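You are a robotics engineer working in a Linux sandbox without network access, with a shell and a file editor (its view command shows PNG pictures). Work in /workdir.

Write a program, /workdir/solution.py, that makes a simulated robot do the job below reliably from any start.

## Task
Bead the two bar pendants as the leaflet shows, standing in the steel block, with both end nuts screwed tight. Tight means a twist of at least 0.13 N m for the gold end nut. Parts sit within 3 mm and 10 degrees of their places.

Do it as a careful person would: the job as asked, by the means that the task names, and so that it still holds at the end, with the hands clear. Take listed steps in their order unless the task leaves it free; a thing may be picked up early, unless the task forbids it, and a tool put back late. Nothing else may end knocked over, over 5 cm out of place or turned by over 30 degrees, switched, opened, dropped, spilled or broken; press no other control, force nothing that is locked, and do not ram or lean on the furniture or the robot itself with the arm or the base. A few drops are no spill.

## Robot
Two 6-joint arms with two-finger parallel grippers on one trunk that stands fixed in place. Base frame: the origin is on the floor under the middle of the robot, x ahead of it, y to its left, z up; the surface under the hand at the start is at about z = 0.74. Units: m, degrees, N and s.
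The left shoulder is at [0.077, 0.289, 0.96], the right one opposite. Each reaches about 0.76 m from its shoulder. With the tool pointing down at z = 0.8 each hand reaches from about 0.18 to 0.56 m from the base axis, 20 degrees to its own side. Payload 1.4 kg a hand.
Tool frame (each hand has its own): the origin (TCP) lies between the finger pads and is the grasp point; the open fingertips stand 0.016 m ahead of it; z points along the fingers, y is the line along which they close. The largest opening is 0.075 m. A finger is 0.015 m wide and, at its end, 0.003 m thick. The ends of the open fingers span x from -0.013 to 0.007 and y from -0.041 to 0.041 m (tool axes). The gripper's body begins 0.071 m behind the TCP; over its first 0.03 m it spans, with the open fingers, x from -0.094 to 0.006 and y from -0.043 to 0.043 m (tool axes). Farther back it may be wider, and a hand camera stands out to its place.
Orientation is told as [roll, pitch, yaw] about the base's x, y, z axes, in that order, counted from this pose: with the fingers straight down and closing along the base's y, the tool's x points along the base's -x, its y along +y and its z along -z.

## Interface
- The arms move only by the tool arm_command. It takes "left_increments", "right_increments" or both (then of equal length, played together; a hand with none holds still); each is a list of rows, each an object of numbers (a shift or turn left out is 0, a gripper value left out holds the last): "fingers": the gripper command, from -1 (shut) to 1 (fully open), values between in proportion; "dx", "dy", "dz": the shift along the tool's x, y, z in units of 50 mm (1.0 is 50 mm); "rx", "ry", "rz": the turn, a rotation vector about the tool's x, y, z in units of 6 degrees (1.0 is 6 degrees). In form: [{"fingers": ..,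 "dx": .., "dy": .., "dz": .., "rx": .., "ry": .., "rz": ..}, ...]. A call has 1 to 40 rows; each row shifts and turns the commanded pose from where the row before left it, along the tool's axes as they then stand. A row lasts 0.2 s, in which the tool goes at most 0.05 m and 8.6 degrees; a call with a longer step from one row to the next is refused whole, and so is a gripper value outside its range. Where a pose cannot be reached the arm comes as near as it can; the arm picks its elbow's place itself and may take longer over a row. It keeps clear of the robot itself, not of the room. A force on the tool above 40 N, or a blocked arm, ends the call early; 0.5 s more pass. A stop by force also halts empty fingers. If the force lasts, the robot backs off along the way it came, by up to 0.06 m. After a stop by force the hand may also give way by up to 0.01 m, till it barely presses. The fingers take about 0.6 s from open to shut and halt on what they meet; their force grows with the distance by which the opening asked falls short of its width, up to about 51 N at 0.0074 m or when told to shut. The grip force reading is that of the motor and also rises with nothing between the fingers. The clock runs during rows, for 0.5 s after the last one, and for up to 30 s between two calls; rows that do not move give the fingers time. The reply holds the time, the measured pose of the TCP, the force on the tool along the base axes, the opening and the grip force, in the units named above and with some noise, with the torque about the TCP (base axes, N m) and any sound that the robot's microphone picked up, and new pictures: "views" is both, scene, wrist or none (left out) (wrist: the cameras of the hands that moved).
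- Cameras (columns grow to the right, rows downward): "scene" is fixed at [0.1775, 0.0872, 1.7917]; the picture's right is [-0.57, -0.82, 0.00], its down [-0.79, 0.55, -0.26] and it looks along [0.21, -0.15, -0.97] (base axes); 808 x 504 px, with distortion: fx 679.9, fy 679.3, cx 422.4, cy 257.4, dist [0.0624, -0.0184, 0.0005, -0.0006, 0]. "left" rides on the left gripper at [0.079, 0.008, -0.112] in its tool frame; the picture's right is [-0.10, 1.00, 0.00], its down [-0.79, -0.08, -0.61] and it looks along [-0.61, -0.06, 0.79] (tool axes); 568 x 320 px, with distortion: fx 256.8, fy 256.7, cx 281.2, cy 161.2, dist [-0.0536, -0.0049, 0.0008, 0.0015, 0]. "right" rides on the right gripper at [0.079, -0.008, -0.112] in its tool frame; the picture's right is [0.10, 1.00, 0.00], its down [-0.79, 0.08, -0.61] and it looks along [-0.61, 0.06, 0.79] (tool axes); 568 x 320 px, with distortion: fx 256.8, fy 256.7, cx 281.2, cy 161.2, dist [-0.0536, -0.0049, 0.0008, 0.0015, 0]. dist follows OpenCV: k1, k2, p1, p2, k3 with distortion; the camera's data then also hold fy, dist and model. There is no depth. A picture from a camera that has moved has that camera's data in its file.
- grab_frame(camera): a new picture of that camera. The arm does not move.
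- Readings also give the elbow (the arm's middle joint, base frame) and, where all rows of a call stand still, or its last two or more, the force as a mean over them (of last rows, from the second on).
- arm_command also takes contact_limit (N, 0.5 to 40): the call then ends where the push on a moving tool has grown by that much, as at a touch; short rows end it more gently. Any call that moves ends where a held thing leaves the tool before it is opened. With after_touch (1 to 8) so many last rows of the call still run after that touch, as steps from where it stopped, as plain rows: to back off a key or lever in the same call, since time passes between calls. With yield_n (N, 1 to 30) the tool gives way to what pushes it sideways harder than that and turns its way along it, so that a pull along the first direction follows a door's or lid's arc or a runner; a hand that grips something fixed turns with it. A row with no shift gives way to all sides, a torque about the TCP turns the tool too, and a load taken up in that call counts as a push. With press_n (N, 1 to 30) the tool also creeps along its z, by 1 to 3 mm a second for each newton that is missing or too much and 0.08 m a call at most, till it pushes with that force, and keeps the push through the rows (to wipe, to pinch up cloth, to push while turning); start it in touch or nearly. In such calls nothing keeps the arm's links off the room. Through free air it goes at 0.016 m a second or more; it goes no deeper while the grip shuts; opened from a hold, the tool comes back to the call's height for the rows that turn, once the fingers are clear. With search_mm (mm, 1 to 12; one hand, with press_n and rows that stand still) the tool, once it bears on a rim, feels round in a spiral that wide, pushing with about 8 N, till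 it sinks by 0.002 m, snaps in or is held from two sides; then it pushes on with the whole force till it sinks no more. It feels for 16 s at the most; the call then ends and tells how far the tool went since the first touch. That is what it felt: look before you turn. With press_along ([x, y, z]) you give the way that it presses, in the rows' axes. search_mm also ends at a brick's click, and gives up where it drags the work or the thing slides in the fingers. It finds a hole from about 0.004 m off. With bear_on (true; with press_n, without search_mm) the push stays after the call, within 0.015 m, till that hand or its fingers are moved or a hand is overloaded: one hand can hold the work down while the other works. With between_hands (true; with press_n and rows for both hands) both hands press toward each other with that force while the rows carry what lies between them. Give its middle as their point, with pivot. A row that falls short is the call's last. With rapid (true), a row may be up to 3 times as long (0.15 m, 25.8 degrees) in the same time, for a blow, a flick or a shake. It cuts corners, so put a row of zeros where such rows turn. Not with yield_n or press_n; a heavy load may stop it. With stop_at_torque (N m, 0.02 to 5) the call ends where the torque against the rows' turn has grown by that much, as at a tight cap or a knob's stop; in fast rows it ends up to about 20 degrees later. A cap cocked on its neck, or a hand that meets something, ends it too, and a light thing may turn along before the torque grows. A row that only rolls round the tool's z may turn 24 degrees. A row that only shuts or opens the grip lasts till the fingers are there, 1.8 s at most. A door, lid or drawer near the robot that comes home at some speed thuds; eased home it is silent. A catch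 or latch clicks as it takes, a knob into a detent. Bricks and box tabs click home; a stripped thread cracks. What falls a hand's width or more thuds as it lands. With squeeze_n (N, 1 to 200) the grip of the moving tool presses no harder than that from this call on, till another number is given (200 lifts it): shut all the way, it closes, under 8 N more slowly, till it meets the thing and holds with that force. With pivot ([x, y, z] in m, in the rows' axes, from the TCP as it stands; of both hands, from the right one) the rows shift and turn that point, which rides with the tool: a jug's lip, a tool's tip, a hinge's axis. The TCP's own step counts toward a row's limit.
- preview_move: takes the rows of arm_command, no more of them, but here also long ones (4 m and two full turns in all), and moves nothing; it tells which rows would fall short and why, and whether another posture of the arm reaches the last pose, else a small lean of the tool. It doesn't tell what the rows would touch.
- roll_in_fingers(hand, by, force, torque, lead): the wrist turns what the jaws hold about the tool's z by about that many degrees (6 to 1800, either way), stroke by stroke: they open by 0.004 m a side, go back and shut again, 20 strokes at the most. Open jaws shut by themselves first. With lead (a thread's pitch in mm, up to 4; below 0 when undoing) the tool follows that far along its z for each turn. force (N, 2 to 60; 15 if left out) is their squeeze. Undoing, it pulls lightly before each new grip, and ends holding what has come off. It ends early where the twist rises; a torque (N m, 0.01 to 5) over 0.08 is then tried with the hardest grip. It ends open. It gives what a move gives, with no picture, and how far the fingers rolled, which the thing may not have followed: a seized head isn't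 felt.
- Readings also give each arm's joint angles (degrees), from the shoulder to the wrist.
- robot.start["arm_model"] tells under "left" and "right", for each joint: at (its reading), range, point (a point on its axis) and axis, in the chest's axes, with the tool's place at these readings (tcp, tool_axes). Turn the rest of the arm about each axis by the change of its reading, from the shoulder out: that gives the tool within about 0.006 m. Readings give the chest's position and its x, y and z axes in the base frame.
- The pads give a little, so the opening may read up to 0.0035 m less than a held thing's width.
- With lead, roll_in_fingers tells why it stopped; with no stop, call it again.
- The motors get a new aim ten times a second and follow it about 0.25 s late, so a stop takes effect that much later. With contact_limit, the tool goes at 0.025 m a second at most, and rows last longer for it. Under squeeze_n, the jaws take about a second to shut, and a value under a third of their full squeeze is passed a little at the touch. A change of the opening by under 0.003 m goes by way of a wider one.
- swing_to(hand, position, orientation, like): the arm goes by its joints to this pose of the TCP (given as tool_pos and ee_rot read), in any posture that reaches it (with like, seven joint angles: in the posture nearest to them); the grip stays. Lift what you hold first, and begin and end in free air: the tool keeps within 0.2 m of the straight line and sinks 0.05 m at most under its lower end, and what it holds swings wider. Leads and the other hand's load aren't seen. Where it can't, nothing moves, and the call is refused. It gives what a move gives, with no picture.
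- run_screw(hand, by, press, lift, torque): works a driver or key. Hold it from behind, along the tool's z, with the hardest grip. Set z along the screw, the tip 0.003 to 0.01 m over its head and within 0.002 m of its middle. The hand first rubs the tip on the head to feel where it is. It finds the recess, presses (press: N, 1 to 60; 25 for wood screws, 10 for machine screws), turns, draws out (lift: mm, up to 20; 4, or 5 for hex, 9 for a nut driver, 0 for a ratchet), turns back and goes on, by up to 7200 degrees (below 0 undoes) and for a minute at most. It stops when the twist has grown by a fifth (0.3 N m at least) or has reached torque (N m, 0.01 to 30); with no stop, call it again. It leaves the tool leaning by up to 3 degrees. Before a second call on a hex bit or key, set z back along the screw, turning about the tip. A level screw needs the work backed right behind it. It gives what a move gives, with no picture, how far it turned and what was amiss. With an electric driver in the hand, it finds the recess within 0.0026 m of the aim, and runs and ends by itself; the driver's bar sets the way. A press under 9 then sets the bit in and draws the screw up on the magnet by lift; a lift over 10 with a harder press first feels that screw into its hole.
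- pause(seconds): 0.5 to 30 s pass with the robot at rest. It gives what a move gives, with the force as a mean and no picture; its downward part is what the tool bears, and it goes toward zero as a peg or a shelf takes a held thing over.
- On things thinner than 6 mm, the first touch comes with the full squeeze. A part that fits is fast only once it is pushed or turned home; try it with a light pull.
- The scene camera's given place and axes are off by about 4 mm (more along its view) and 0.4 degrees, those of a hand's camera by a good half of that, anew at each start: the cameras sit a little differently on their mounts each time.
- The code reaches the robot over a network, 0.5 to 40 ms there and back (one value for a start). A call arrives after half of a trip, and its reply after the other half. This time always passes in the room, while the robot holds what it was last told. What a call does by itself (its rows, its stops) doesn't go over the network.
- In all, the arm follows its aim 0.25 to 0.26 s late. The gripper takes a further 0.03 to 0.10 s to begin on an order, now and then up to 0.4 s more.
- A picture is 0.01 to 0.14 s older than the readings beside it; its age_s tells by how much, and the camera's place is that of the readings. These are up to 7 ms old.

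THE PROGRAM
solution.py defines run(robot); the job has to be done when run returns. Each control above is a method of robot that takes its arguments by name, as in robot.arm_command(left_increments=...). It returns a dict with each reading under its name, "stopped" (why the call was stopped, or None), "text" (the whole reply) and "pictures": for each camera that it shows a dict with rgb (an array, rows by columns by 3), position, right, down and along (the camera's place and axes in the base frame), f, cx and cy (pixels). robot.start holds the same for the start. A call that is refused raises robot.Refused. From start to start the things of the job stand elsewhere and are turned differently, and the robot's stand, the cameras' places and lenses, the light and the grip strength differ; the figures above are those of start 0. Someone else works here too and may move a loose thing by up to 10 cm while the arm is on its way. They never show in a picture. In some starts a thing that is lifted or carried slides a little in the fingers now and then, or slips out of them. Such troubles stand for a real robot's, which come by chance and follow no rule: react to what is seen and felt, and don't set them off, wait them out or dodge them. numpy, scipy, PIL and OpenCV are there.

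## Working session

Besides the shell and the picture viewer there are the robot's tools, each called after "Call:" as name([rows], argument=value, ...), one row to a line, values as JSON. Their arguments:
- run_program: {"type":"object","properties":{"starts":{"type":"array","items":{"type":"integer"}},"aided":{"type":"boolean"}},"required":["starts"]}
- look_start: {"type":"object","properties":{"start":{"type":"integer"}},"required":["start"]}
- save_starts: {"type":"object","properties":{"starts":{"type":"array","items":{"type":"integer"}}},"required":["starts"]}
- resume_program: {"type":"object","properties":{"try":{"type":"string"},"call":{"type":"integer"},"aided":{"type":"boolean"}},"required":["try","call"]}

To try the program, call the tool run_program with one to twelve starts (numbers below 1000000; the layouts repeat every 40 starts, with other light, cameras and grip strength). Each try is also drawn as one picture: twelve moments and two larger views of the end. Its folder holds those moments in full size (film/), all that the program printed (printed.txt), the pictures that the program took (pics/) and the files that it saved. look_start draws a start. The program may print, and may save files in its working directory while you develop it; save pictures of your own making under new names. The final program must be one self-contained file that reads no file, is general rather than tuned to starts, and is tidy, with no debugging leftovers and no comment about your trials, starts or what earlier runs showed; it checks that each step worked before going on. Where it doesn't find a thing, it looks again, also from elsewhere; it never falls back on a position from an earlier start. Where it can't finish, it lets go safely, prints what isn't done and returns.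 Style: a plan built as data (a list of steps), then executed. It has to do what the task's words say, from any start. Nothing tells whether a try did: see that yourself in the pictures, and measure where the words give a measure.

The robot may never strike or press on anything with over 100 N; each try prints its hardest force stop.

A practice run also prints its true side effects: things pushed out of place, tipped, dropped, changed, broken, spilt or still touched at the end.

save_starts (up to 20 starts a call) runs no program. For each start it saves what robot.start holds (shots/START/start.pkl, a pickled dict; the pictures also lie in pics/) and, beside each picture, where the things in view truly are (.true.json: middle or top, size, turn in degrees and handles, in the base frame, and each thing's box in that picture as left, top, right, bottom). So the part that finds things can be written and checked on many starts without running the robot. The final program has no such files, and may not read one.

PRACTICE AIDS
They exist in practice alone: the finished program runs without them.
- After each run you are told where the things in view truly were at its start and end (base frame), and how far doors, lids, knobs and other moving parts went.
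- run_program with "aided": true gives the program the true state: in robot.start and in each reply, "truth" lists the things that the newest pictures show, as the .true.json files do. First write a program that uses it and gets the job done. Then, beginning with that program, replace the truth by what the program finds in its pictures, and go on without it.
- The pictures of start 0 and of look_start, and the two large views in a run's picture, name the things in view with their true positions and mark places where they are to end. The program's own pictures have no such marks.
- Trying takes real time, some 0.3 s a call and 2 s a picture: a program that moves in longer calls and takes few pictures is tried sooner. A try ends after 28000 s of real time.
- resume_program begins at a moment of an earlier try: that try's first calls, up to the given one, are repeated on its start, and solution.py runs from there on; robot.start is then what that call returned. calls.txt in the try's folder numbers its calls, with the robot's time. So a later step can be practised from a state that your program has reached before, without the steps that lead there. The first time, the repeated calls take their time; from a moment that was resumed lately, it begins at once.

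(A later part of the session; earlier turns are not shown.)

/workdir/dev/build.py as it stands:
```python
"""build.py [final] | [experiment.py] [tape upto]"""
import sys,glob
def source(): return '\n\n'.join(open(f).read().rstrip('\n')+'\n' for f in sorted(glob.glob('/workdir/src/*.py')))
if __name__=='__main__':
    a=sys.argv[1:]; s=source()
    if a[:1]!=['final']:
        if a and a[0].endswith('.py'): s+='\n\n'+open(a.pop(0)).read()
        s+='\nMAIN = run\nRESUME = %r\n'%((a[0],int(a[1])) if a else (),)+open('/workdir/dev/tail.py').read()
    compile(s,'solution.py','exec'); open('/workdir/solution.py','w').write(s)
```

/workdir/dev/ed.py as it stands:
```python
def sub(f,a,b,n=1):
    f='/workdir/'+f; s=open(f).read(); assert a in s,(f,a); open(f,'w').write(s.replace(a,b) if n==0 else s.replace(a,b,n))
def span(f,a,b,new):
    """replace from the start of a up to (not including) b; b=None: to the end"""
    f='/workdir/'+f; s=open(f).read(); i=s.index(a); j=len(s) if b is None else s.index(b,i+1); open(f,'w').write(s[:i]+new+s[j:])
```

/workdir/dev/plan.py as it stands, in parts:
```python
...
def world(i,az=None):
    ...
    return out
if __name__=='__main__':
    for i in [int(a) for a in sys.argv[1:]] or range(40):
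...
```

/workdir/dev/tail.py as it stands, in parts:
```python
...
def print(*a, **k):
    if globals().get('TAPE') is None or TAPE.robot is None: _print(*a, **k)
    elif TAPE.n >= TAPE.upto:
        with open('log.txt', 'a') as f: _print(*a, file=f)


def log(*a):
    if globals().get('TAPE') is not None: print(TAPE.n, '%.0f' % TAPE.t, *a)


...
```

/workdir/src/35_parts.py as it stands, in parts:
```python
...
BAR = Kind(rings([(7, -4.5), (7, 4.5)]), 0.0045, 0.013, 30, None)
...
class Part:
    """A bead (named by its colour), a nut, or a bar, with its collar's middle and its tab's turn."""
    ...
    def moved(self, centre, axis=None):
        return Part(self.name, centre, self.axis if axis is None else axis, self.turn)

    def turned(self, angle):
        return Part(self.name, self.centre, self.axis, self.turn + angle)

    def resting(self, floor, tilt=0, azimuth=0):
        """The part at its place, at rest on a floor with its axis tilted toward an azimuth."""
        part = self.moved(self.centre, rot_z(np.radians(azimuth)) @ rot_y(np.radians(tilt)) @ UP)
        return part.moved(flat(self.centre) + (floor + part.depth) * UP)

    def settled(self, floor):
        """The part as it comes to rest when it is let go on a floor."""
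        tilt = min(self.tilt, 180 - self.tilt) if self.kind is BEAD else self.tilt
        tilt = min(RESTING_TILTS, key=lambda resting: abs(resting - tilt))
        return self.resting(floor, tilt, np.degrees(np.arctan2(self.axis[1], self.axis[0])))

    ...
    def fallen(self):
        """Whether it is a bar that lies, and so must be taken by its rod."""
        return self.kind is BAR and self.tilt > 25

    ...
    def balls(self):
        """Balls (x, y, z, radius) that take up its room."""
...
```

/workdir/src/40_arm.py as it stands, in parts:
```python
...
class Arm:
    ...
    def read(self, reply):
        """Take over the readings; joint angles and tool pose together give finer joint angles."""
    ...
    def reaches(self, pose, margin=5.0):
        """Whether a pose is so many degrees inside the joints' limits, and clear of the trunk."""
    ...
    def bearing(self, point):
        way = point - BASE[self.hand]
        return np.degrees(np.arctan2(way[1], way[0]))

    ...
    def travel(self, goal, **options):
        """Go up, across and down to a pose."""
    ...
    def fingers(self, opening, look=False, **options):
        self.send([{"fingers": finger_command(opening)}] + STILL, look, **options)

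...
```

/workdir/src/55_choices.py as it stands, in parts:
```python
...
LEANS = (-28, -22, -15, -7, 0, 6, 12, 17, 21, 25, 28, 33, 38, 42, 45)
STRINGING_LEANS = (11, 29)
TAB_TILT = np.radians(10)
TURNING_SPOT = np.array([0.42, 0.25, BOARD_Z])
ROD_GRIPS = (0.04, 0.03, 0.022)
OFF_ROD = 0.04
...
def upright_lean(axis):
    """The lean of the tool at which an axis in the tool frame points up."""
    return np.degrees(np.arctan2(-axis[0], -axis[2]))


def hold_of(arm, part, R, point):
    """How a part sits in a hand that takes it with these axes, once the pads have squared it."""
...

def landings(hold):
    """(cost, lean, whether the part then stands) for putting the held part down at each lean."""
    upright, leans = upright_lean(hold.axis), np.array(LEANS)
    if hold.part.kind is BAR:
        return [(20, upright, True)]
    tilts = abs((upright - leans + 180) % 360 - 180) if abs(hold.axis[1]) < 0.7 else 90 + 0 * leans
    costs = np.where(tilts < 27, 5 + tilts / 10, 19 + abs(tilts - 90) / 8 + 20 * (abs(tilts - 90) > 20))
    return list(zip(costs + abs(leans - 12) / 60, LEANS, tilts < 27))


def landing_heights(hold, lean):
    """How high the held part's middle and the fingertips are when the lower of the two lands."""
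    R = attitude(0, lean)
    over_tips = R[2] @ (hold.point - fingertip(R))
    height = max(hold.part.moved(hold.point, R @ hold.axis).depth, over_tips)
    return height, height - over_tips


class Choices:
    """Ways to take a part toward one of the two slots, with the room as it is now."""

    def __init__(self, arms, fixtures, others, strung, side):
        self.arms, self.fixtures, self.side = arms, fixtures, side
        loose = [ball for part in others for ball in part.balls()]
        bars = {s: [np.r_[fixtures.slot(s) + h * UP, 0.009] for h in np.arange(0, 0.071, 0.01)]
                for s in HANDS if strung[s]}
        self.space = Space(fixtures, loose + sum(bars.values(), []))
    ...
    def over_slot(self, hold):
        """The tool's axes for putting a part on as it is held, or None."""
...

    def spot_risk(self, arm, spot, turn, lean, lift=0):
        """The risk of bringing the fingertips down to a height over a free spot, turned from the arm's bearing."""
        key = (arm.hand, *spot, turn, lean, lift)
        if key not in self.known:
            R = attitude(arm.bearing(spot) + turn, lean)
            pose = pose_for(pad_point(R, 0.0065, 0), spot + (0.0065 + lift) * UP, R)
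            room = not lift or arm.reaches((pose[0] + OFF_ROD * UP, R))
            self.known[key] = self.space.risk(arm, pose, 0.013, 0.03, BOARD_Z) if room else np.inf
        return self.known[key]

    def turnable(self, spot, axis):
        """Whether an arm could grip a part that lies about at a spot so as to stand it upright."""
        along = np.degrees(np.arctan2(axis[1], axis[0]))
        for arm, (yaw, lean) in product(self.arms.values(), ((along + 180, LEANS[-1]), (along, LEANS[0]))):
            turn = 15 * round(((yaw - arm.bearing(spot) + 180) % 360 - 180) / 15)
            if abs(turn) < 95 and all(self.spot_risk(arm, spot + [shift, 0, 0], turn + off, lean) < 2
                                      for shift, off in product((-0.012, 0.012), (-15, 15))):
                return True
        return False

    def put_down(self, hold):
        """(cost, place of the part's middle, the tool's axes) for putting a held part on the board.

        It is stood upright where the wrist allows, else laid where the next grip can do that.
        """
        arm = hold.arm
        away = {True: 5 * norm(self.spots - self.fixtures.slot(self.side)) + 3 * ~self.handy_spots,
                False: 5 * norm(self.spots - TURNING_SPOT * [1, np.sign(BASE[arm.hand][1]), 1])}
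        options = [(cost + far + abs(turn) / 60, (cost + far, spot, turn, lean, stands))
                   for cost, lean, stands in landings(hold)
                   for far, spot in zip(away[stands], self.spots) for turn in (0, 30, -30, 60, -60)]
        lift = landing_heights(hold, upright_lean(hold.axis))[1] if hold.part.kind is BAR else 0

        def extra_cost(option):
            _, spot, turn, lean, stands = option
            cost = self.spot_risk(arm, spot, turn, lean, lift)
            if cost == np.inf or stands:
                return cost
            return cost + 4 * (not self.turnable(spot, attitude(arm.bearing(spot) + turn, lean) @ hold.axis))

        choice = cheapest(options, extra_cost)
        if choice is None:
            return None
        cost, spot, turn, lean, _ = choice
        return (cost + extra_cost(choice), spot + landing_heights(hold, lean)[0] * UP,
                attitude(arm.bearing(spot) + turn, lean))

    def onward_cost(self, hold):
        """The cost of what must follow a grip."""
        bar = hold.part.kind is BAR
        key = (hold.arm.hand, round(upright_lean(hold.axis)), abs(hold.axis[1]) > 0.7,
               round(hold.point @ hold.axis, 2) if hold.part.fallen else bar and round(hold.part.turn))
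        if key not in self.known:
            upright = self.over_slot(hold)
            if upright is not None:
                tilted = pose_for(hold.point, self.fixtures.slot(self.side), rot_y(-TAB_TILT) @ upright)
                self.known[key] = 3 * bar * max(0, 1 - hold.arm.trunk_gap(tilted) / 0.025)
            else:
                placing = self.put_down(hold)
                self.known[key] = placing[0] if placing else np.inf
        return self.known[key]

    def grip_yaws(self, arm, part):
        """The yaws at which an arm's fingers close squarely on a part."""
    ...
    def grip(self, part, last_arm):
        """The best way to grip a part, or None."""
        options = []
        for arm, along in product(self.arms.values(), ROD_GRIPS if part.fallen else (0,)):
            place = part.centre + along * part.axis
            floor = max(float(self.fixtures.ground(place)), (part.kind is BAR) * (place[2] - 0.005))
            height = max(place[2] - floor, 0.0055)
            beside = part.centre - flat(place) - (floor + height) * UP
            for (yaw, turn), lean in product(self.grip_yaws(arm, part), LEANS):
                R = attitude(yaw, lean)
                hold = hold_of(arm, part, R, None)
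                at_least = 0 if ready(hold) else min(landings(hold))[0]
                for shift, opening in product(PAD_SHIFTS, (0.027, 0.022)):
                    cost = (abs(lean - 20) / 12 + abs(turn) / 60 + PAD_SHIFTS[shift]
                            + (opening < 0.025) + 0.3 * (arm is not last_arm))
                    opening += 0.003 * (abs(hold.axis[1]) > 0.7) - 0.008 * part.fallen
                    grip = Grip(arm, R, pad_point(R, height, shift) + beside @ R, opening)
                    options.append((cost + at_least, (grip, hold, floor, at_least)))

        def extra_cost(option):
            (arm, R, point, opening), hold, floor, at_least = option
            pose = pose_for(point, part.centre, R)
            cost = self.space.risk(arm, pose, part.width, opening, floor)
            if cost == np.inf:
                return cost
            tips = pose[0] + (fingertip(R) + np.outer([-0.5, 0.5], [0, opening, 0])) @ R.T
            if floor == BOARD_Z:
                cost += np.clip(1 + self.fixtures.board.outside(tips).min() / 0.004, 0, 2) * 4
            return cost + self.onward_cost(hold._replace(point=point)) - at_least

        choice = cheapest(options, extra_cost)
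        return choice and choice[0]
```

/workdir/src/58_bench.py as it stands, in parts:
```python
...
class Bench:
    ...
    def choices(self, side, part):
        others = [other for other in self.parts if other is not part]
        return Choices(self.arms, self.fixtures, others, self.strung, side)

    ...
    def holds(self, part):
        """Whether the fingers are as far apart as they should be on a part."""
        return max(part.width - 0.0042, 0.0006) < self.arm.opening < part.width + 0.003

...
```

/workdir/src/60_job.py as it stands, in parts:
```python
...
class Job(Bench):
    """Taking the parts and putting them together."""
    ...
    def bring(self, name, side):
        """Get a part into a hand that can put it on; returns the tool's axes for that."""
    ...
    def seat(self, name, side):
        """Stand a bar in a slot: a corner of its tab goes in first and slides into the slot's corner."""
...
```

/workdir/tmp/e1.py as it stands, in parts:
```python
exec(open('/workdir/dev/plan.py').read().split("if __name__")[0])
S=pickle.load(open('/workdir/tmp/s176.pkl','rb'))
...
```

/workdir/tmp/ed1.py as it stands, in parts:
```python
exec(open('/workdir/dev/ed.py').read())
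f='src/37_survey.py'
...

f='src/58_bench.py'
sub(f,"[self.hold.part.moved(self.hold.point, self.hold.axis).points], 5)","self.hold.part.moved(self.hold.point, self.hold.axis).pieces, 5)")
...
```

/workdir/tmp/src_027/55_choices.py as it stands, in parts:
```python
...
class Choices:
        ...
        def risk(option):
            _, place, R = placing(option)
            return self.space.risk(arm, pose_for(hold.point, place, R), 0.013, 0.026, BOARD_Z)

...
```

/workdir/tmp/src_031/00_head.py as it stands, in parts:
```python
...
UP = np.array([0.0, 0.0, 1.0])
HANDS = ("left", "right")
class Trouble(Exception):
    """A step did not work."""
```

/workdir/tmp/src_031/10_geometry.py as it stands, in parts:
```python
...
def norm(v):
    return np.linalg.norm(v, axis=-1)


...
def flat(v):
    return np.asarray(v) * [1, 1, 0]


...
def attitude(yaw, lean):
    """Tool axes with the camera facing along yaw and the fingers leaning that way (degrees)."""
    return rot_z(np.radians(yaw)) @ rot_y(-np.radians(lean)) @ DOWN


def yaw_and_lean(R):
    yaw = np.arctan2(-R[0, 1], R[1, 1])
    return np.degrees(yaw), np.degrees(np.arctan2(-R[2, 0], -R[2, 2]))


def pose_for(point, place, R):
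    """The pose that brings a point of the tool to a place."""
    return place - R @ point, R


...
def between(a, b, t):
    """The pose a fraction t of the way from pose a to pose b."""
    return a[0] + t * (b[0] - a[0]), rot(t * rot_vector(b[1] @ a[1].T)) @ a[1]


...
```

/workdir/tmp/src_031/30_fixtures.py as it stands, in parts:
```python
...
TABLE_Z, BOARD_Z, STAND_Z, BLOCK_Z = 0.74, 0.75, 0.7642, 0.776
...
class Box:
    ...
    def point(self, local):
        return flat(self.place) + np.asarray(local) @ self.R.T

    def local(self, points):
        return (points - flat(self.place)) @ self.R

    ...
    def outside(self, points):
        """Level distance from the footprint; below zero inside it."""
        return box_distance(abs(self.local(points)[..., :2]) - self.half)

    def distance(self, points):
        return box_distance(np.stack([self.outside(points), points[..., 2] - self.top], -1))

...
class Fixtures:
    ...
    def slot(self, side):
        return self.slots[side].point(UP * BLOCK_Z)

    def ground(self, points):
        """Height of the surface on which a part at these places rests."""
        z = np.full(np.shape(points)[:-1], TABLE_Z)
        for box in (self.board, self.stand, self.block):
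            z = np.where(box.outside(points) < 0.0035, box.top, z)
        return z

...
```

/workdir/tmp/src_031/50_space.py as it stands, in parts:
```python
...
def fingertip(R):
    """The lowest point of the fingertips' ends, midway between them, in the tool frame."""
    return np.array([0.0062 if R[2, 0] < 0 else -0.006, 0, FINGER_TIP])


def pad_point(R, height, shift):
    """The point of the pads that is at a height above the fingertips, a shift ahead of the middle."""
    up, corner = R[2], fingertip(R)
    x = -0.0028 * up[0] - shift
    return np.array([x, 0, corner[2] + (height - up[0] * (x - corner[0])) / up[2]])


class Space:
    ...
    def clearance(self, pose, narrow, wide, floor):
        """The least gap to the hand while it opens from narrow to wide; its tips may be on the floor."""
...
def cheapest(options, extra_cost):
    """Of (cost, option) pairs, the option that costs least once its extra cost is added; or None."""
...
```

```bash
cd /workdir && python3 - <<'E'
exec(open('/workdir/dev/ed.py').read())
sub('src/58_bench.py',"part.width + 0.003","part.width + 0.004")
E
cat > dev/fallen.py <<'E'
"""ideal planner on fallen bars"""
exec(open('/workdir/dev/plan.py').read().split("if __name__")[0])
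def scene(seed):
    rng=np.random.default_rng(seed); job=world(seed%40); F=job.fixtures; side=HANDS[seed%2]
    if side=='right': job.parts.pop(0); job.strung['left'].append('bar')
    job.parts.pop(0)
    while True:
        c=F.board.point([rng.uniform(-.06,.14),rng.uniform(-.28,.08),0]); bar=Part('bar',c).resting(float(F.ground(c)),90,rng.uniform(0,360))
        B=np.array(bar.balls()); O=np.array([b for p in job.parts for b in p.balls()]+[np.r_[F.slot('left')+.005*UP,.008]])
        if (norm(B[:,None,:3]-O[:,:3])-B[:,3:]-O[:,3]).min()<-.002: continue
        if min((box.distance(B[:,:3])-B[:,3]).min() for box in (F.board,F.stand,F.block))<-.0015: continue
        break
    job.parts.append(bar); return job,bar,side,rng
def go(seed):
    job,part,side,rng=scene(seed); F=job.fixtures; t=time.process_time()
    s=f'{seed} x{F.board.place[0]:.2f} {np.round(F.board.local(part.centre)*1e3).astype(int)} az{np.degrees(np.arctan2(part.axis[1],part.axis[0])):.0f} '
    for k in range(5):
        ch=job.choices(side,part); g=ch.grip(part,job.arm)
        if g is None: s+='NOGRIP'; break
        job.arm=g.arm; h=hold_of(g.arm,part,g.R,g.point); y,l=yaw_and_lean(g.R); s+=f'{g.arm.hand[0]}{y:.0f}/{l:.0f}'+(f'@{-h.point@h.axis*1e3:.0f}' if part.fallen else '')
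        if ch.over_slot(h) is not None: break
        cost,place,R=ch.put_down(h); job.parts.remove(part); s+=f'>{yaw_and_lean(R)[1]:.0f}({cost:.0f}), '
        part=part.moved(place,R@h.axis).settled(BOARD_Z).turned(rng.uniform(0,180)); job.parts.append(part)
    else: s+='LOOP'
    print(s,'%.0fs'%(time.process_time()-t),flush=True)
if __name__=='__main__':
    for seed in range(int(sys.argv[1]),int(sys.argv[2])): go(seed)
E
(timeout 500 python3 dev/fallen.py 0 25 > tmp/p1.txt 2>&1 & timeout 500 python3 dev/fallen.py 25 50 > tmp/p2.txt 2>&1; wait); cat tmp/p1.txt tmp/p2.txt
```

```text
0 x0.47 [  67 -183  771] az15 NOGRIP 3s
1 x0.47 [ 42  62 783] az52 NOGRIP 2s
2 x0.38 [  -8 -173  757] az-67 r113/33@24>-57(33), r47/17 11s
3 x0.47 [ -43 -195  757] az-72 r-72/-22@44>68(21), r30/21 17s
4 x0.38 [129 -96 747] az-9 NOGRIP 3s
5 x0.42 [  -3 -261  757] az138 r-42/42@30>-48(21), r14/21 4s
6 x0.47 [  48 -156  771] az133 NOGRIP 5s
7 x0.38 [ 65  43 757] az-81 r99/38@37>-52(21), l-64/21 6s
8 x0.47 [ 98  33 757] az141 NOGRIP 3s
9 x0.38 [ 96 -22 757] az-30 NOGRIP 3s
10 x0.47 [ 131 -205  747] az-62 NOGRIP 3s
11 x0.42 [ -34 -100  757] az-143 r37/42@30>-48(21), r5/21 5s
12 x0.42 [-10  61 783] az68 l-112/45@30>-45(21), l-28/21 10s
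13 x0.47 [113  28 757] az-68 NOGRIP 0s
14 x0.38 [ 106 -150  757] az-107 r73/38@26>-52(23), r5/17 4s
15 x0.47 [ 79  14 757] az124 NOGRIP 1s
Traceback (most recent call last):
  File "/workdir/dev/fallen.py", line 27, in <module>
    for seed in range(int(sys.argv[1]),int(sys.argv[2])): go(seed)
                                                          ~~^^^^^^
  File "/workdir/dev/fallen.py", line 22, in go
    cost,place,R=ch.put_down(h); job.parts.remove(part); s+=f'>{yaw_and_lean(R)[1]:.0f}({cost:.0f}), '
    ^^^^^^^^^^^^
TypeError: cannot unpack non-iterable NoneType object
25 x0.42 [ -28 -280  757] az78 r78/-22@44>68(21), r36/21 11s
26 x0.42 [  38 -196  771] az24 NOGRIP 6s
27 x0.38 [ -58 -208  757] az106 r-74/42@30>-48(20), r35/21 6s
28 x0.47 [110  39 757] az-84 NOGRIP 1s
29 x0.42 [  19 -143  757] az8 NOGRIP 6s
30 x0.38 [ -13 -126  757] az33 r33/-22@47>68(20), r32/21 7s
31 x0.42 [ 35 -36 783] az14 NOGRIP 6s
32 x0.47 [-28 -74 757] az136 NOGRIP 7s
33 x0.38 [ -9 -68 783] az129 l-51/45@38>-45(21), l-44/17 7s
34 x0.38 [-59  34 757] az87 l-93/38@29>-52(21), l-48/21 8s
Traceback (most recent call last):
  File "/workdir/dev/fallen.py", line 27, in <module>
    for seed in range(int(sys.argv[1]),int(sys.argv[2])): go(seed)
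                                                          ~~^^^^^^
  File "/workdir/dev/fallen.py", line 22, in go
    cost,place,R=ch.put_down(h); job.parts.remove(part); s+=f'>{yaw_and_lean(R)[1]:.0f}({cost:.0f}), '
    ^^^^^^^^^^^^
TypeError: cannot unpack non-iterable NoneType object
```

```bash
cd /workdir && cat > tmp/ed1.py <<'E'
exec(open('/workdir/dev/ed.py').read())
f='src/55_choices.py'
span(f,"def landings(","class Choices:",'''def landings(hold):
    """(cost, lean, whether the part then stands) for putting the held part down at each lean."""
    upright, leans = upright_lean(hold.axis), np.array(LEANS)
    if hold.part.kind is BAR:
        return [(20, upright, True)] + [(35, upright - 90 * np.sign(upright), False)] * hold.part.fallen
    tilts = abs((upright - leans + 180) % 360 - 180) if abs(hold.axis[1]) < 0.7 else 90 + 0 * leans
    costs = np.where(tilts < 27, 5 + tilts / 10, 19 + abs(tilts - 90) / 8 + 20 * (abs(tilts - 90) > 20))
    return list(zip(costs + abs(leans - 12) / 60, LEANS, tilts < 27))


def landing_lift(hold, lean):
    """How far the held part hangs below the fingertips at a lean."""
    R = attitude(0, lean)
    return max(hold.part.moved(hold.point, R @ hold.axis).depth - R[2] @ (hold.point - fingertip(R)), 0)


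def spot_pose(arm, spot, turn, lean, lift):
    """The pose with the fingertips a lift above a spot, turned so far from the arm's bearing."""
    R = attitude(arm.bearing(spot) + turn, lean)
    return pose_for(pad_point(R, 0.0065, 0), spot + (0.0065 + lift) * UP, R)


''')
span(f,"    def spot_risk(","    def turnable",'''    def spot_risk(self, arm, spot, turn, lean, lift=0):
        """The risk of bringing the fingers down over a free spot; over a bar they must also rise straight."""
        key = (arm.hand, *spot, turn, lean, lift)
        if key not in self.known:
            p, R = spot_pose(arm, spot, turn, lean, lift)
            room = not lift or arm.reaches((p + OFF_ROD * UP, R))
            self.known[key] = self.space.risk(arm, (p, R), 0.013, 0.03, BOARD_Z) if room else np.inf
        return self.known[key]

    def has_room(self, part):
        """Whether a part would lie on the board, clear of everything else."""
        places, balls, fixtures = np.array(part.balls())[:, :3], self.space.balls, self.fixtures
        gaps = [norm(places[:, None] - balls[:, :3]) - balls[:, 3], -fixtures.board.outside(part.centre),
                fixtures.stand.outside(places), fixtures.block.outside(places)]
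        return min(gap.min() for gap in gaps) > 0.016

''')
span(f,"        options = [(cost + far + abs(turn)","    def onward_cost",'''        options = []
        for cost, lean, stands in landings(hold):
            lift = landing_lift(hold, lean) if hold.part.kind is BAR else 0
            options += [(cost + far + abs(turn) / 60, (cost + far, stands, (spot, turn, lean, lift)))
                        for far, spot in zip(away[stands], self.spots) for turn in (0, 30, -30, 60, -60)]

        def extra_cost(option):
            _, stands, way = option
            cost = self.spot_risk(arm, *way)
            if cost == np.inf or stands:
                return cost
            p, R = spot_pose(arm, *way)
            if not self.has_room(hold.part.moved(p + R @ hold.point, R @ hold.axis)):
                return np.inf
            return cost + 4 * (not self.turnable(way[0], R @ hold.axis))

        choice = cheapest(options, extra_cost)
        if choice is None:
            return None
        cost, _, (spot, turn, lean, _) = choice
        p, R = spot_pose(arm, spot, turn, lean, landing_lift(hold, lean))
        return cost + extra_cost(choice), p + R @ hold.point, R

''')
sub(f,"round(hold.point @ hold.axis, 2) if","round(hold.point @ hold.axis, 3) if")
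sub('src/35_parts.py',"return self.kind is BAR and self.tilt > 25","return self.kind is BAR and bool(self.tilt > 25)")
E
python3 tmp/ed1.py; (timeout 560 python3 dev/fallen.py 0 20 > tmp/p1.txt 2>&1 & timeout 560 python3 dev/fallen.py 20 40 > tmp/p2.txt 2>&1; wait); cat tmp/p1.txt tmp/p2.txt
```

```text
0 x0.47 [  67 -183  771] az15 r15/21@36>21(35), r68/-28@45>62(20), r44/21 79s
1 x0.47 [ 42  62 783] az52 r52/28@17>28(35), r69/-22@44>68(21), r32/21 75s
2 x0.38 [  -8 -173  757] az-67 r113/21@26>21(35), r75/38@29>-52(21), r50/21 141s
3 x0.47 [ -43 -195  757] az-72 r-72/-22@44>68(21), r30/21 107s
4 x0.38 [129 -96 747] az-9 r-9/21@36>21(35), r41/-28@45>62(20), r49/21 43s
5 x0.42 [  -3 -261  757] az138 r-42/42@30>-48(21), r14/21 38s
20 x0.38 [  -4 -114  757] az44 l-136/38@29>-52(21), r64/21 90s
21 x0.42 [ 96 -62 757] az-104 r76/42@30>-48(21), r16/21 28s
22 x0.33 [  71 -115  757] az-4 r-4/-22@34>68(22), r3/21 44s
23 x0.42 [ 79 -49 757] az46 r46/21@36>21(35), r-23/-22@44>68(21), r33/21 61s
24 x0.38 [ 41 -77 757] az-155 r25/38@29>-52(21), l-68/21 45s
25 x0.42 [ -28 -280  757] az78 r78/-22@44>68(21), r36/21 43s
26 x0.42 [  38 -196  771] az24 r24/21@36>21(35), r-26/-22@44>68(21), r35/21 69s
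27 x0.38 [ -58 -208  757] az106 r-74/42@30>-48(20), r35/21 33s
28 x0.47 [110  39 757] az-84 l-84/45@14>45(37), r-81/-28@45>62(20), r45/21 112s
```

```bash
cd /workdir && cat > tmp/ed1.py <<'E'
exec(open('/workdir/dev/ed.py').read())
f='src/55_choices.py'
sub(f,"        return [(20, upright, True)] + [(35, upright - 90 * np.sign(upright), False)] * hold.part.fallen",
"""        stood, laid = (20, upright, True), (30, upright - 90 * np.sign(upright), False)
        return [stood] * (BAR_LEANS[0] < upright < BAR_LEANS[1]) + [laid] * hold.part.fallen""")
sub(f,"    return np.degrees(np.arctan2(-axis[0], -axis[2]))","    return float(np.degrees(np.arctan2(-axis[0], -axis[2])))")
sub(f,"STRINGING_LEANS = (11, 29)\n","STRINGING_LEANS, BAR_LEANS = (11, 29), (-60, 72)\n")
sub(f,"lift = landing_lift(hold, lean) if hold.part.kind is BAR else 0","lift = landing_lift(hold, lean) // 0.004 * 0.004")
sub(f,"key = (arm.hand, *spot, turn, lean, lift)","key = (arm.hand, *spot, turn, round(lean), lift)")
sub(f,"room = not lift or","room = lift < 0.008 or")
sub(f,"round(hold.point @ hold.axis, 3) if","hold.point @ hold.axis // 0.004 if")
E
python3 tmp/ed1.py; (timeout 400 python3 dev/fallen.py 6 20 > tmp/p1.txt 2>&1 & timeout 400 python3 dev/fallen.py 29 43 > tmp/p2.txt 2>&1; wait); cat tmp/p1.txt tmp/p2.txt
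```

```text
6 x0.47 [  48 -156  771] az133 r-47/21@44>21(30), r41/21@44>21(30), r41/21@44>21(30), r41/21@44>21(30), r41/21@44>21(30), LOOP 35s
7 x0.38 [ 65  43 757] az-81 r99/38@37>-52(21), l-64/21 2s
8 x0.47 [ 98  33 757] az141 l-39/25@35>25(31), l-52/21@44>21(31), l-49/21@44>21(31), l-49/21@44>21(31), l-49/21@44>21(31), LOOP 22s
9 x0.38 [ 96 -22 757] az-30 r-30/12@38>12(31), r-5/-28@45>62(20), r20/21 5s
10 x0.47 [ 131 -205  747] az-62 r-62/33@24>33(31), r-73/-22@44>68(20), r29/21 8s
11 x0.42 [ -34 -100  757] az-143 r37/21@44>21(30), r65/45@30>-45(21), r17/21 7s
12 x0.42 [-10  61 783] az68 l-112/45@38>-45(21), l-28/21 3s
13 x0.47 [113  28 757] az-68 NOGRIP 0s
14 x0.38 [ 106 -150  757] az-107 r73/38@26>-52(23), r20/17 2s
15 x0.47 [ 79  14 757] az124 NOGRIP 1s
16 x0.33 [  53 -125  757] az34 r34/-22@44>68(22), r33/21 3s
17 x0.42 [  14 -203  757] az139 r-41/42@30>-48(21), r17/21 5s
18 x0.47 [-43  69 757] az-157 r23/21@44>21(30), r69/21@44>21(30), r69/21@44>21(30), r69/21@44>21(30), r69/21@44>21(30), LOOP 22s
19 x0.47 [ 24  53 783] az99 r99/21@36>21(30), r-51/-22@44>68(20), r22/21 7s
29 x0.42 [  19 -143  757] az8 r8/12@38>12(31), r67/-22@44>68(21), r35/21 15s
30 x0.38 [ -13 -126  757] az33 r33/-22@44>68(22), r32/21 3s
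31 x0.42 [ 35 -36 783] az14 r14/21@26>21(30), r22/-22@44>68(21), r41/21 3s
32 x0.47 [-28 -74 757] az136 r-44/21@34>21(30), r69/21@34>21(30), r69/21@34>21(30), r69/21@34>21(30), r69/21@34>21(30), LOOP 29s
33 x0.38 [ -9 -68 783] az129 l-51/45@38>-45(21), r61/21 4s
34 x0.38 [-59  34 757] az87 l-93/42@38>-48(21), l-48/17 2s
35 x0.38 [   8 -115  757] az-23 r-23/-28@24>62(21), r35/21 3s
36 x0.42 [ -24 -137  757] az-38 r-38/21@36>21(30), r-26/-22@44>68(21), r31/21 5s
37 x0.38 [ 81 -42 757] az25 r25/21@36>21(30), r6/-22@44>68(21), r4/21 4s
38 x0.38 [  37 -190  771] az-101 r-101/-28@45>62(20), r54/21 2s
39 x0.38 [ 40 -86 757] az49 l-131/42@38>-48(21), l-50/21 6s
40 x0.47 [ 86 -30 757] az-21 r-21/38@15>38(30), r68/-28@45>62(20), r45/21 10s
41 x0.47 [131  -4 747] az45 r45/38@15>38(30), r69/-22@44>68(21), r32/21 4s
42 x0.38 [  95 -122  757] az-51 r-51/21@36>21(30), r50/-28@45>62(20), r52/21 13s
```

```bash
cd /workdir && cat > tmp/t.py <<'E'
exec(open('/workdir/dev/fallen.py').read().split("if __name__=='__main__':\n    for seed")[0])
for seed in (6,18):
    job,part,side,rng=scene(seed)
    ch=job.choices(side,part); g=ch.grip(part,None); h=hold_of(g.arm,part,g.R,g.point); cost,place,R=ch.put_down(h); job.parts.remove(part)
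    part=part.moved(place,R@h.axis).settled(BOARD_Z); job.parts.append(part); ch=job.choices(side,part); print(part.centre,part.axis,ch.turnable(part.centre,part.axis))
    arm=g.arm
    for (yaw,turn),lean,along in product(ch.grip_yaws(arm,part),(-28,-22,38,45),ROD_GRIPS):
        R=attitude(yaw,lean); pt=pad_point(R,.0055,0)-along*part.axis@R; h=hold_of(arm,part,R,pt)
        r=ch.space.risk(arm,pose_for(pt,part.centre,R),.003,.02,.752)
        if -60<upright_lean(h.axis)<72: print('  ',round(yaw),round(turn),lean,along,round(r,1),ch.onward_cost(h),landing_lift(h,upright_lean(h.axis)))
for seed in (13,15):
    job,part,side,rng=scene(seed); ch=job.choices(side,part); print(part.centre,part.axis)
    for arm in job.arms.values():
      for (yaw,turn),along in product(ch.grip_yaws(arm,part),ROD_GRIPS):
        o=[]
        for lean in LEANS:
            R=attitude(yaw,lean); pt=pad_point(R,.0055,0)-along*part.axis@R; pose=pose_for(pt,part.centre,R)
            o.append('%.0f'%(ch.space.clearance(pose,.003,.014,.752)*1e3) if arm.reaches(pose) else '-')
        print('  ',arm.hand,round(yaw),round(turn),along,*o)
E
python3 tmp/t.py
```

```text
[ 0.53 -0.19  0.76] [-0.75 -0.66  0.  ] False
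   41 28 38 0.04 0.0 30.456426335787057 0.048269511039442235
   41 28 38 0.03 0.0 30.456426335787057 0.03826951103944223
   41 28 38 0.022 0.0 30.456426335787057 0.030269511039442233
   41 28 45 0.04 0.0 30.456426335787057 0.04834142135623731
   41 28 45 0.03 0.0 30.456426335787057 0.038341421356237304
   41 28 45 0.022 0.0 30.456426335787057 0.03034142135623731
[ 0.43 -0.21  0.76] [-0.37 -0.93  0.  ] False
   69 55 38 0.04 0.0 30.02061552812809 0.04826951103944223
   69 55 38 0.03 0.0 30.02061552812809 0.038269511039442226
   69 55 38 0.022 0.0 30.02061552812809 0.030269511039442226
   69 55 45 0.04 0.0 30.02061552812809 0.04834142135623731
   69 55 45 0.03 0.0 30.02061552812809 0.038341421356237304
   69 55 45 0.022 0.0 30.02061552812809 0.03034142135623731
[ 0.59 -0.12  0.76] [ 0.37 -0.93  0.  ]
   left -68 -29 0.04 - - - - - - - - - - - - - - -
   left -68 -29 0.03 - - - - - - - - - - - - - - -
   left -68 -29 0.022 - - - - - - - - - - - - - - -
   right -68 -87 0.04 - - - - - - - - - - - - - - -
   right -68 -87 0.03 - - - - - - - - - - - - - - -
   right -68 -87 0.022 - - - - - - - - - - - - - - -
   right 112 93 0.04 - - - - - - - - - - - - - - -
   right 112 93 0.03 - - - - - - - - - - - - - - -
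   right 112 93 0.022 - - - - - - - - - - - - - - -
[ 0.55 -0.04  0.76] [-0.56  0.83  0.  ]
   left 304 -22 0.04 - - - - - - - - -12 -12 -12 -12 -12 -9 -7
   left 304 -22 0.03 - - - - - - - - -12 -12 -12 -12 -12 -12 -12
   left 304 -22 0.022 - - - - - - - - - -12 -12 -12 -12 -12 -12
   right 124 96 0.04 - - - - - - - - - - - - - - -
   right 124 96 0.03 - - - - - - - - - - - - - - -
   right 124 96 0.022 - - - - - - - - - - - - - - -
   right 304 -84 0.04 - - - - - - - - - - - - - - -
   right 304 -84 0.03 - - - - - - - - - - - - - - -
   right 304 -84 0.022 - - - - - - - - - - - - - - -
```

```bash
cd /workdir && python3 - <<'E'
exec(open('/workdir/dev/ed.py').read())
f='src/55_choices.py'
sub(f,"for turn in (0, 30, -30, 60, -60)]","for turn in range(-90, 91, 30)]")
E
(timeout 400 python3 dev/fallen.py 0 20 > tmp/p1.txt 2>&1 & timeout 400 python3 dev/fallen.py 20 40 > tmp/p2.txt 2>&1; wait); cat tmp/p1.txt tmp/p2.txt | grep "30\|31\|NOGRIP" | cut -c1-150
```

```text
0 x0.47 [  67 -183  771] az15 r15/21@36>21(30), r-52/-28@45>62(20), r44/21 5s
1 x0.47 [ 42  62 783] az52 r52/28@17>28(30), r-51/-22@44>68(21), r32/21 4s
2 x0.38 [  -8 -173  757] az-67 l-67/33@24>33(30), l-107/33@46>-57(20), l-40/21 5s
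3 x0.47 [ -43 -195  757] az-72 r108/33@46>-57(21), r30/21 1s
4 x0.38 [129 -96 747] az-9 r-9/21@26>21(30), r41/-28@45>62(20), r49/21 5s
9 x0.38 [ 96 -22 757] az-30 r-30/12@38>12(31), r-5/-28@45>62(20), r20/21 5s
10 x0.47 [ 131 -205  747] az-62 r-62/33@24>33(30), r95/33@46>-57(20), r29/21 4s
13 x0.47 [113  28 757] az-68 NOGRIP 0s
15 x0.47 [ 79  14 757] az124 NOGRIP 1s
22 x0.33 [  71 -115  757] az-4 r-4/21@36>21(31), l-133/33@46>-57(20), l-86/21 6s
23 x0.42 [ 79 -49 757] az46 r46/21@36>21(30), r-23/-22@44>68(21), r33/21 3s
26 x0.42 [  38 -196  771] az24 r24/21@36>21(30), r-26/-22@44>68(21), r35/21 4s
28 x0.47 [110  39 757] az-84 l-84/45@14>45(31), r60/33@46>-57(21), r30/21 5s
29 x0.42 [  19 -143  757] az8 r8/12@38>12(31), l-113/33@46>-57(21), r50/21 12s
30 x0.38 [ -13 -126  757] az33 r33/-22@44>68(22), r32/21 3s
31 x0.42 [ 35 -36 783] az14 r14/21@26>21(30), r22/-22@44>68(21), r41/21 3s
36 x0.42 [ -24 -137  757] az-38 r-38/21@36>21(30), r-26/-22@44>68(21), r31/21 5s
37 x0.38 [ 81 -42 757] az25 r25/21@36>21(30), r6/-22@44>68(21), r4/21 4s
39 x0.38 [ 40 -86 757] az49 l-131/33@46>-57(21), l-35/21 1s
```

```bash
cd /workdir && cat > tmp/e.py <<'E'
_rng = np.random.default_rng()
_dropped = set()
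def _truth(tag):
    log("TRUE", tag, *[(t['centre'], t['tilt'], t['yaw']) for t in TAPE.truth or [] if 'pendant bar' in t['name']])
def _seat(self, name, side):
    if side not in _dropped:
        _dropped.add(side)
        R = self.bring(name, side); arm = self.arm
        t = _rng.uniform(0.1, 0.95)
        goal = between(arm.pose, pose_for(self.hold.point, self.fixtures.slot(side), R), t)
        arm.travel((flat(goal[0]) + _rng.uniform(0.83, 0.9) * UP, goal[1]))
        arm.fingers(0.02); self.robot.pause(seconds=1.5)
        log("DROPPED", round(t, 2)); raise Trouble("dropped on purpose")
    Job.seat(self, name, side)
_seat.__name__ = "seat"
def _wrap(n):
    f = getattr(Job, n)
    def g(self, *a, **k):
        try: return f(self, *a, **k)
        finally: _truth(n)
    setattr(Job, n, g)
for _n in ("inspect", "pick", "put_down", "confirm"): _wrap(_n)
PLAN = [(_seat, n, d) for s, n, d in PLAN[:2]]
E
python3 dev/build.py tmp/e.py
```

```text
(no output)
```

Call:
run_program(starts=[220,222,225,226], aided=true)

```text
start 220: the program ran to its end; ended at 814 s after 335 calls; force stops 0; side effects: none; picture: runs/032_start220/film.png
truly, at the start (base frame, m): gold pendant bar middle [0.425, -0.12, 0.79], turned -90.0 degrees; red bead middle [0.317, -0.023, 0.756], turned -1.0 degrees; white bead middle [0.542, 0.116, 0.747], turned 88.0 degrees; black bead middle [0.222, 0.281, 0.746], turned 127.0 degrees; white bead middle [0.276, 0.294, 0.756], turned 31.0 degrees; gold pendant bar middle [0.425, -0.18, 0.79], turned -90.0 degrees; green bead middle [0.467, 0.26, 0.756], turned -147.0 degrees; blue bead middle [0.342, -0.086, 0.756], turned 129.0 degrees; yellow bead middle [0.211, -0.109, 0.746], turned -108.0 degrees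; blue bead middle [0.244, -0.046, 0.746], turned -12.0 degrees; gold end nut middle [0.484, -0.097, 0.758], turned -22.0 degrees; gold end nut middle [0.424, -0.28, 0.747], turned -10.0 degrees; steel beading block middle [0.385, 0.05, 0.763], turned -90.0 degrees; grey beading board middle [0.375, 0.05, 0.752], turned -90.0 degrees; purple bead middle [0.32, 0.272, 0.756], turned -90.0 degrees; pink bead middle [0.375, 0.32, 0.756], turned -90.0 degrees
truly, at the end (base frame, m): gold pendant bar middle [0.384, 0.085, 0.802], turned -91.0 degrees; red bead middle [0.317, -0.023, 0.756], turned -1.0 degrees; white bead middle [0.542, 0.116, 0.747], turned 88.0 degrees; black bead middle [0.222, 0.281, 0.746], turned 127.0 degrees; white bead middle [0.276, 0.294, 0.756], turned 31.0 degrees; gold pendant bar middle [0.384, 0.015, 0.802], turned -93.0 degrees; green bead middle [0.467, 0.26, 0.756], turned -147.0 degrees; blue bead middle [0.342, -0.086, 0.756], turned 129.0 degrees; yellow bead middle [0.211, -0.109, 0.746], turned -108.0 degrees; blue bead middle [0.244, -0.046, 0.746], turned -12.0 degrees; gold end nut middle [0.484, -0.097, 0.758], turned -22.0 degrees; gold end nut middle [0.424, -0.28, 0.747], turned -10.0 degrees; purple bead middle [0.32, 0.272, 0.756], turned -90.0 degrees; pink bead middle [0.375, 0.32, 0.756], turned -90.0 degrees; teal display cloth middle [0.555, -0.485, 0.766]; yellow polishing cloth middle [0.54, 0.577, 0.757]
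calls 335 pictures 115

start 222: the program ran to its end; ended at 483 s after 132 calls; force stops 0; side effects: none; picture: runs/032_start222/film.png
truly, at the start (base frame, m): gold pendant bar middle [0.375, -0.27, 0.79], turned -90.0 degrees; red bead middle [0.482, 0.16, 0.746], turned -168.0 degrees; white bead middle [0.289, -0.003, 0.756], turned -74.0 degrees; black bead middle [0.478, 0.126, 0.746], turned -158.0 degrees; white bead middle [0.482, -0.033, 0.746], turned 116.0 degrees; gold pendant bar middle [0.375, -0.33, 0.79], turned -90.0 degrees; green bead middle [0.252, 0.052, 0.756], turned -92.0 degrees; blue bead middle [0.467, -0.277, 0.746], turned 106.0 degrees; yellow bead middle [0.372, -0.01, 0.756], turned 126.0 degrees; blue bead middle [0.429, -0.094, 0.756], turned 110.0 degrees; gold end nut middle [0.424, -0.252, 0.758], turned 176.0 degrees; gold end nut middle [0.341, -0.378, 0.758], turned 112.0 degrees; purple bead middle [0.27, 0.122, 0.756], turned -90.0 degrees; pink bead middle [0.325, 0.17, 0.756], turned -90.0 degrees; steel beading block middle [0.335, -0.1, 0.763], turned -90.0 degrees; grey beading board middle [0.325, -0.1, 0.752], turned -90.0 degrees
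truly, at the end (base frame, m): gold pendant bar middle [0.366, -0.238, 0.788], turned -90.0 degrees; red bead middle [0.482, 0.16, 0.746], turned -168.0 degrees; white bead middle [0.289, -0.003, 0.756], turned -74.0 degrees; black bead middle [0.478, 0.126, 0.746], turned -158.0 degrees; white bead middle [0.482, -0.033, 0.746], turned 116.0 degrees; gold pendant bar middle [0.375, -0.33, 0.79], turned -90.0 degrees; blue bead middle [0.467, -0.277, 0.746], turned 106.0 degrees; yellow bead middle [0.372, -0.01, 0.756], turned 126.0 degrees; blue bead middle [0.429, -0.094, 0.756], turned 110.0 degrees; gold end nut middle [0.424, -0.252, 0.758], turned 176.0 degrees; gold end nut middle [0.341, -0.378, 0.758], turned 112.0 degrees; pink bead middle [0.325, 0.17, 0.756], turned -90.0 degrees; purple bead middle [0.27, 0.122, 0.756], turned -90.0 degrees; yellow polishing cloth middle [0.49, 0.427, 0.757]; steel beading block middle [0.335, -0.1, 0.763], turned -90.0 degrees; grey beading board middle [0.325, -0.1, 0.752], turned -90.0 degrees
calls 132 pictures 70

start 225: the program ran to its end; ended at 438 s after 185 calls; force stops 0; side effects: none; picture: runs/032_start225/film.png
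truly, at the start (base frame, m): gold pendant bar middle [0.475, -0.17, 0.79], turned -90.0 degrees; red bead middle [0.316, 0.185, 0.756], turned -174.0 degrees; black bead middle [0.381, 0.01, 0.756], turned 103.0 degrees; white bead middle [0.593, 0.001, 0.746], turned 50.0 degrees; gold pendant bar middle [0.475, -0.23, 0.79], turned -90.0 degrees; green bead middle [0.418, 0.117, 0.756], turned 128.0 degrees; blue bead middle [0.571, 0.065, 0.746], turned 144.0 degrees; yellow bead middle [0.319, 0.063, 0.756], turned 42.0 degrees; blue bead middle [0.37, -0.028, 0.756], turned -74.0 degrees; gold end nut middle [0.47, -0.112, 0.758], turned -56.0 degrees; gold end nut middle [0.545, -0.291, 0.746], turned -73.0 degrees; purple bead middle [0.37, 0.222, 0.756], turned -90.0 degrees; steel beading block middle [0.435, 0.0, 0.763], turned -90.0 degrees; pink bead middle [0.425, 0.27, 0.756], turned -90.0 degrees; grey beading board middle [0.425, 0.0, 0.752], turned -90.0 degrees; teal display cloth middle [0.605, -0.535, 0.766]
truly, at the end (base frame, m): red bead middle [0.316, 0.185, 0.756], turned -174.0 degrees; white bead middle [0.598, -0.098, 0.746], turned -109.0 degrees; green bead middle [0.418, 0.117, 0.756], turned 128.0 degrees; yellow bead middle [0.319, 0.063, 0.756], turned 42.0 degrees; gold end nut middle [0.482, -0.118, 0.758], turned -55.0 degrees; gold end nut middle [0.545, -0.291, 0.746], turned -73.0 degrees; pink bead middle [0.425, 0.27, 0.756], turned -90.0 degrees; purple bead middle [0.37, 0.222, 0.756], turned -90.0 degrees; yellow polishing cloth middle [0.59, 0.527, 0.757]
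calls 185 pictures 67

start 226: the program ran to its end; ended at 597 s after 244 calls; force stops 0; side effects: none; picture: runs/032_start226/film.png
truly, at the start (base frame, m): gold pendant bar middle [0.475, -0.17, 0.79], turned -90.0 degrees; red bead middle [0.459, -0.107, 0.756], turned -162.0 degrees; white bead middle [0.598, 0.286, 0.746], turned -87.0 degrees; black bead middle [0.55, 0.123, 0.746], turned 108.0 degrees; white bead middle [0.365, 0.28, 0.756], turned -150.0 degrees; gold pendant bar middle [0.475, -0.23, 0.79], turned -90.0 degrees; green bead middle [0.548, 0.223, 0.746], turned 172.0 degrees; blue bead middle [0.37, -0.015, 0.756], turned -73.0 degrees; yellow bead middle [0.282, -0.002, 0.746], turned -41.0 degrees; blue bead middle [0.436, 0.234, 0.756], turned 59.0 degrees; gold end nut middle [0.385, -0.17, 0.758], turned -90.0 degrees; gold end nut middle [0.555, -0.244, 0.748], turned 149.0 degrees; purple bead middle [0.37, 0.222, 0.756], turned -90.0 degrees; pink bead middle [0.425, 0.27, 0.756], turned -90.0 degrees; steel beading block middle [0.435, 0.0, 0.763], turned -90.0 degrees; grey beading board middle [0.425, 0.0, 0.752], turned -90.0 degrees
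truly, at the end (base frame, m): gold pendant bar middle [0.435, 0.035, 0.802], turned 89.0 degrees; red bead middle [0.459, -0.107, 0.756], turned -162.0 degrees; white bead middle [0.598, 0.286, 0.746], turned -87.0 degrees; black bead middle [0.55, 0.123, 0.746], turned 108.0 degrees; white bead middle [0.365, 0.28, 0.756], turned -150.0 degrees; gold pendant bar middle [0.475, -0.23, 0.79], turned -90.0 degrees; green bead middle [0.548, 0.223, 0.746], turned 172.0 degrees; blue bead middle [0.37, -0.015, 0.756], turned -73.0 degrees; yellow bead middle [0.282, -0.002, 0.746], turned -41.0 degrees; blue bead middle [0.436, 0.234, 0.756], turned 59.0 degrees; gold end nut middle [0.385, -0.17, 0.758], turned -90.0 degrees; gold end nut middle [0.555, -0.244, 0.748], turned 149.0 degrees; purple bead middle [0.37, 0.222, 0.756], turned -90.0 degrees; pink bead middle [0.425, 0.27, 0.756], turned -90.0 degrees; yellow polishing cloth middle [0.59, 0.527, 0.757]; teal display cloth middle [0.605, -0.535, 0.766]
calls 244 pictures 80
```

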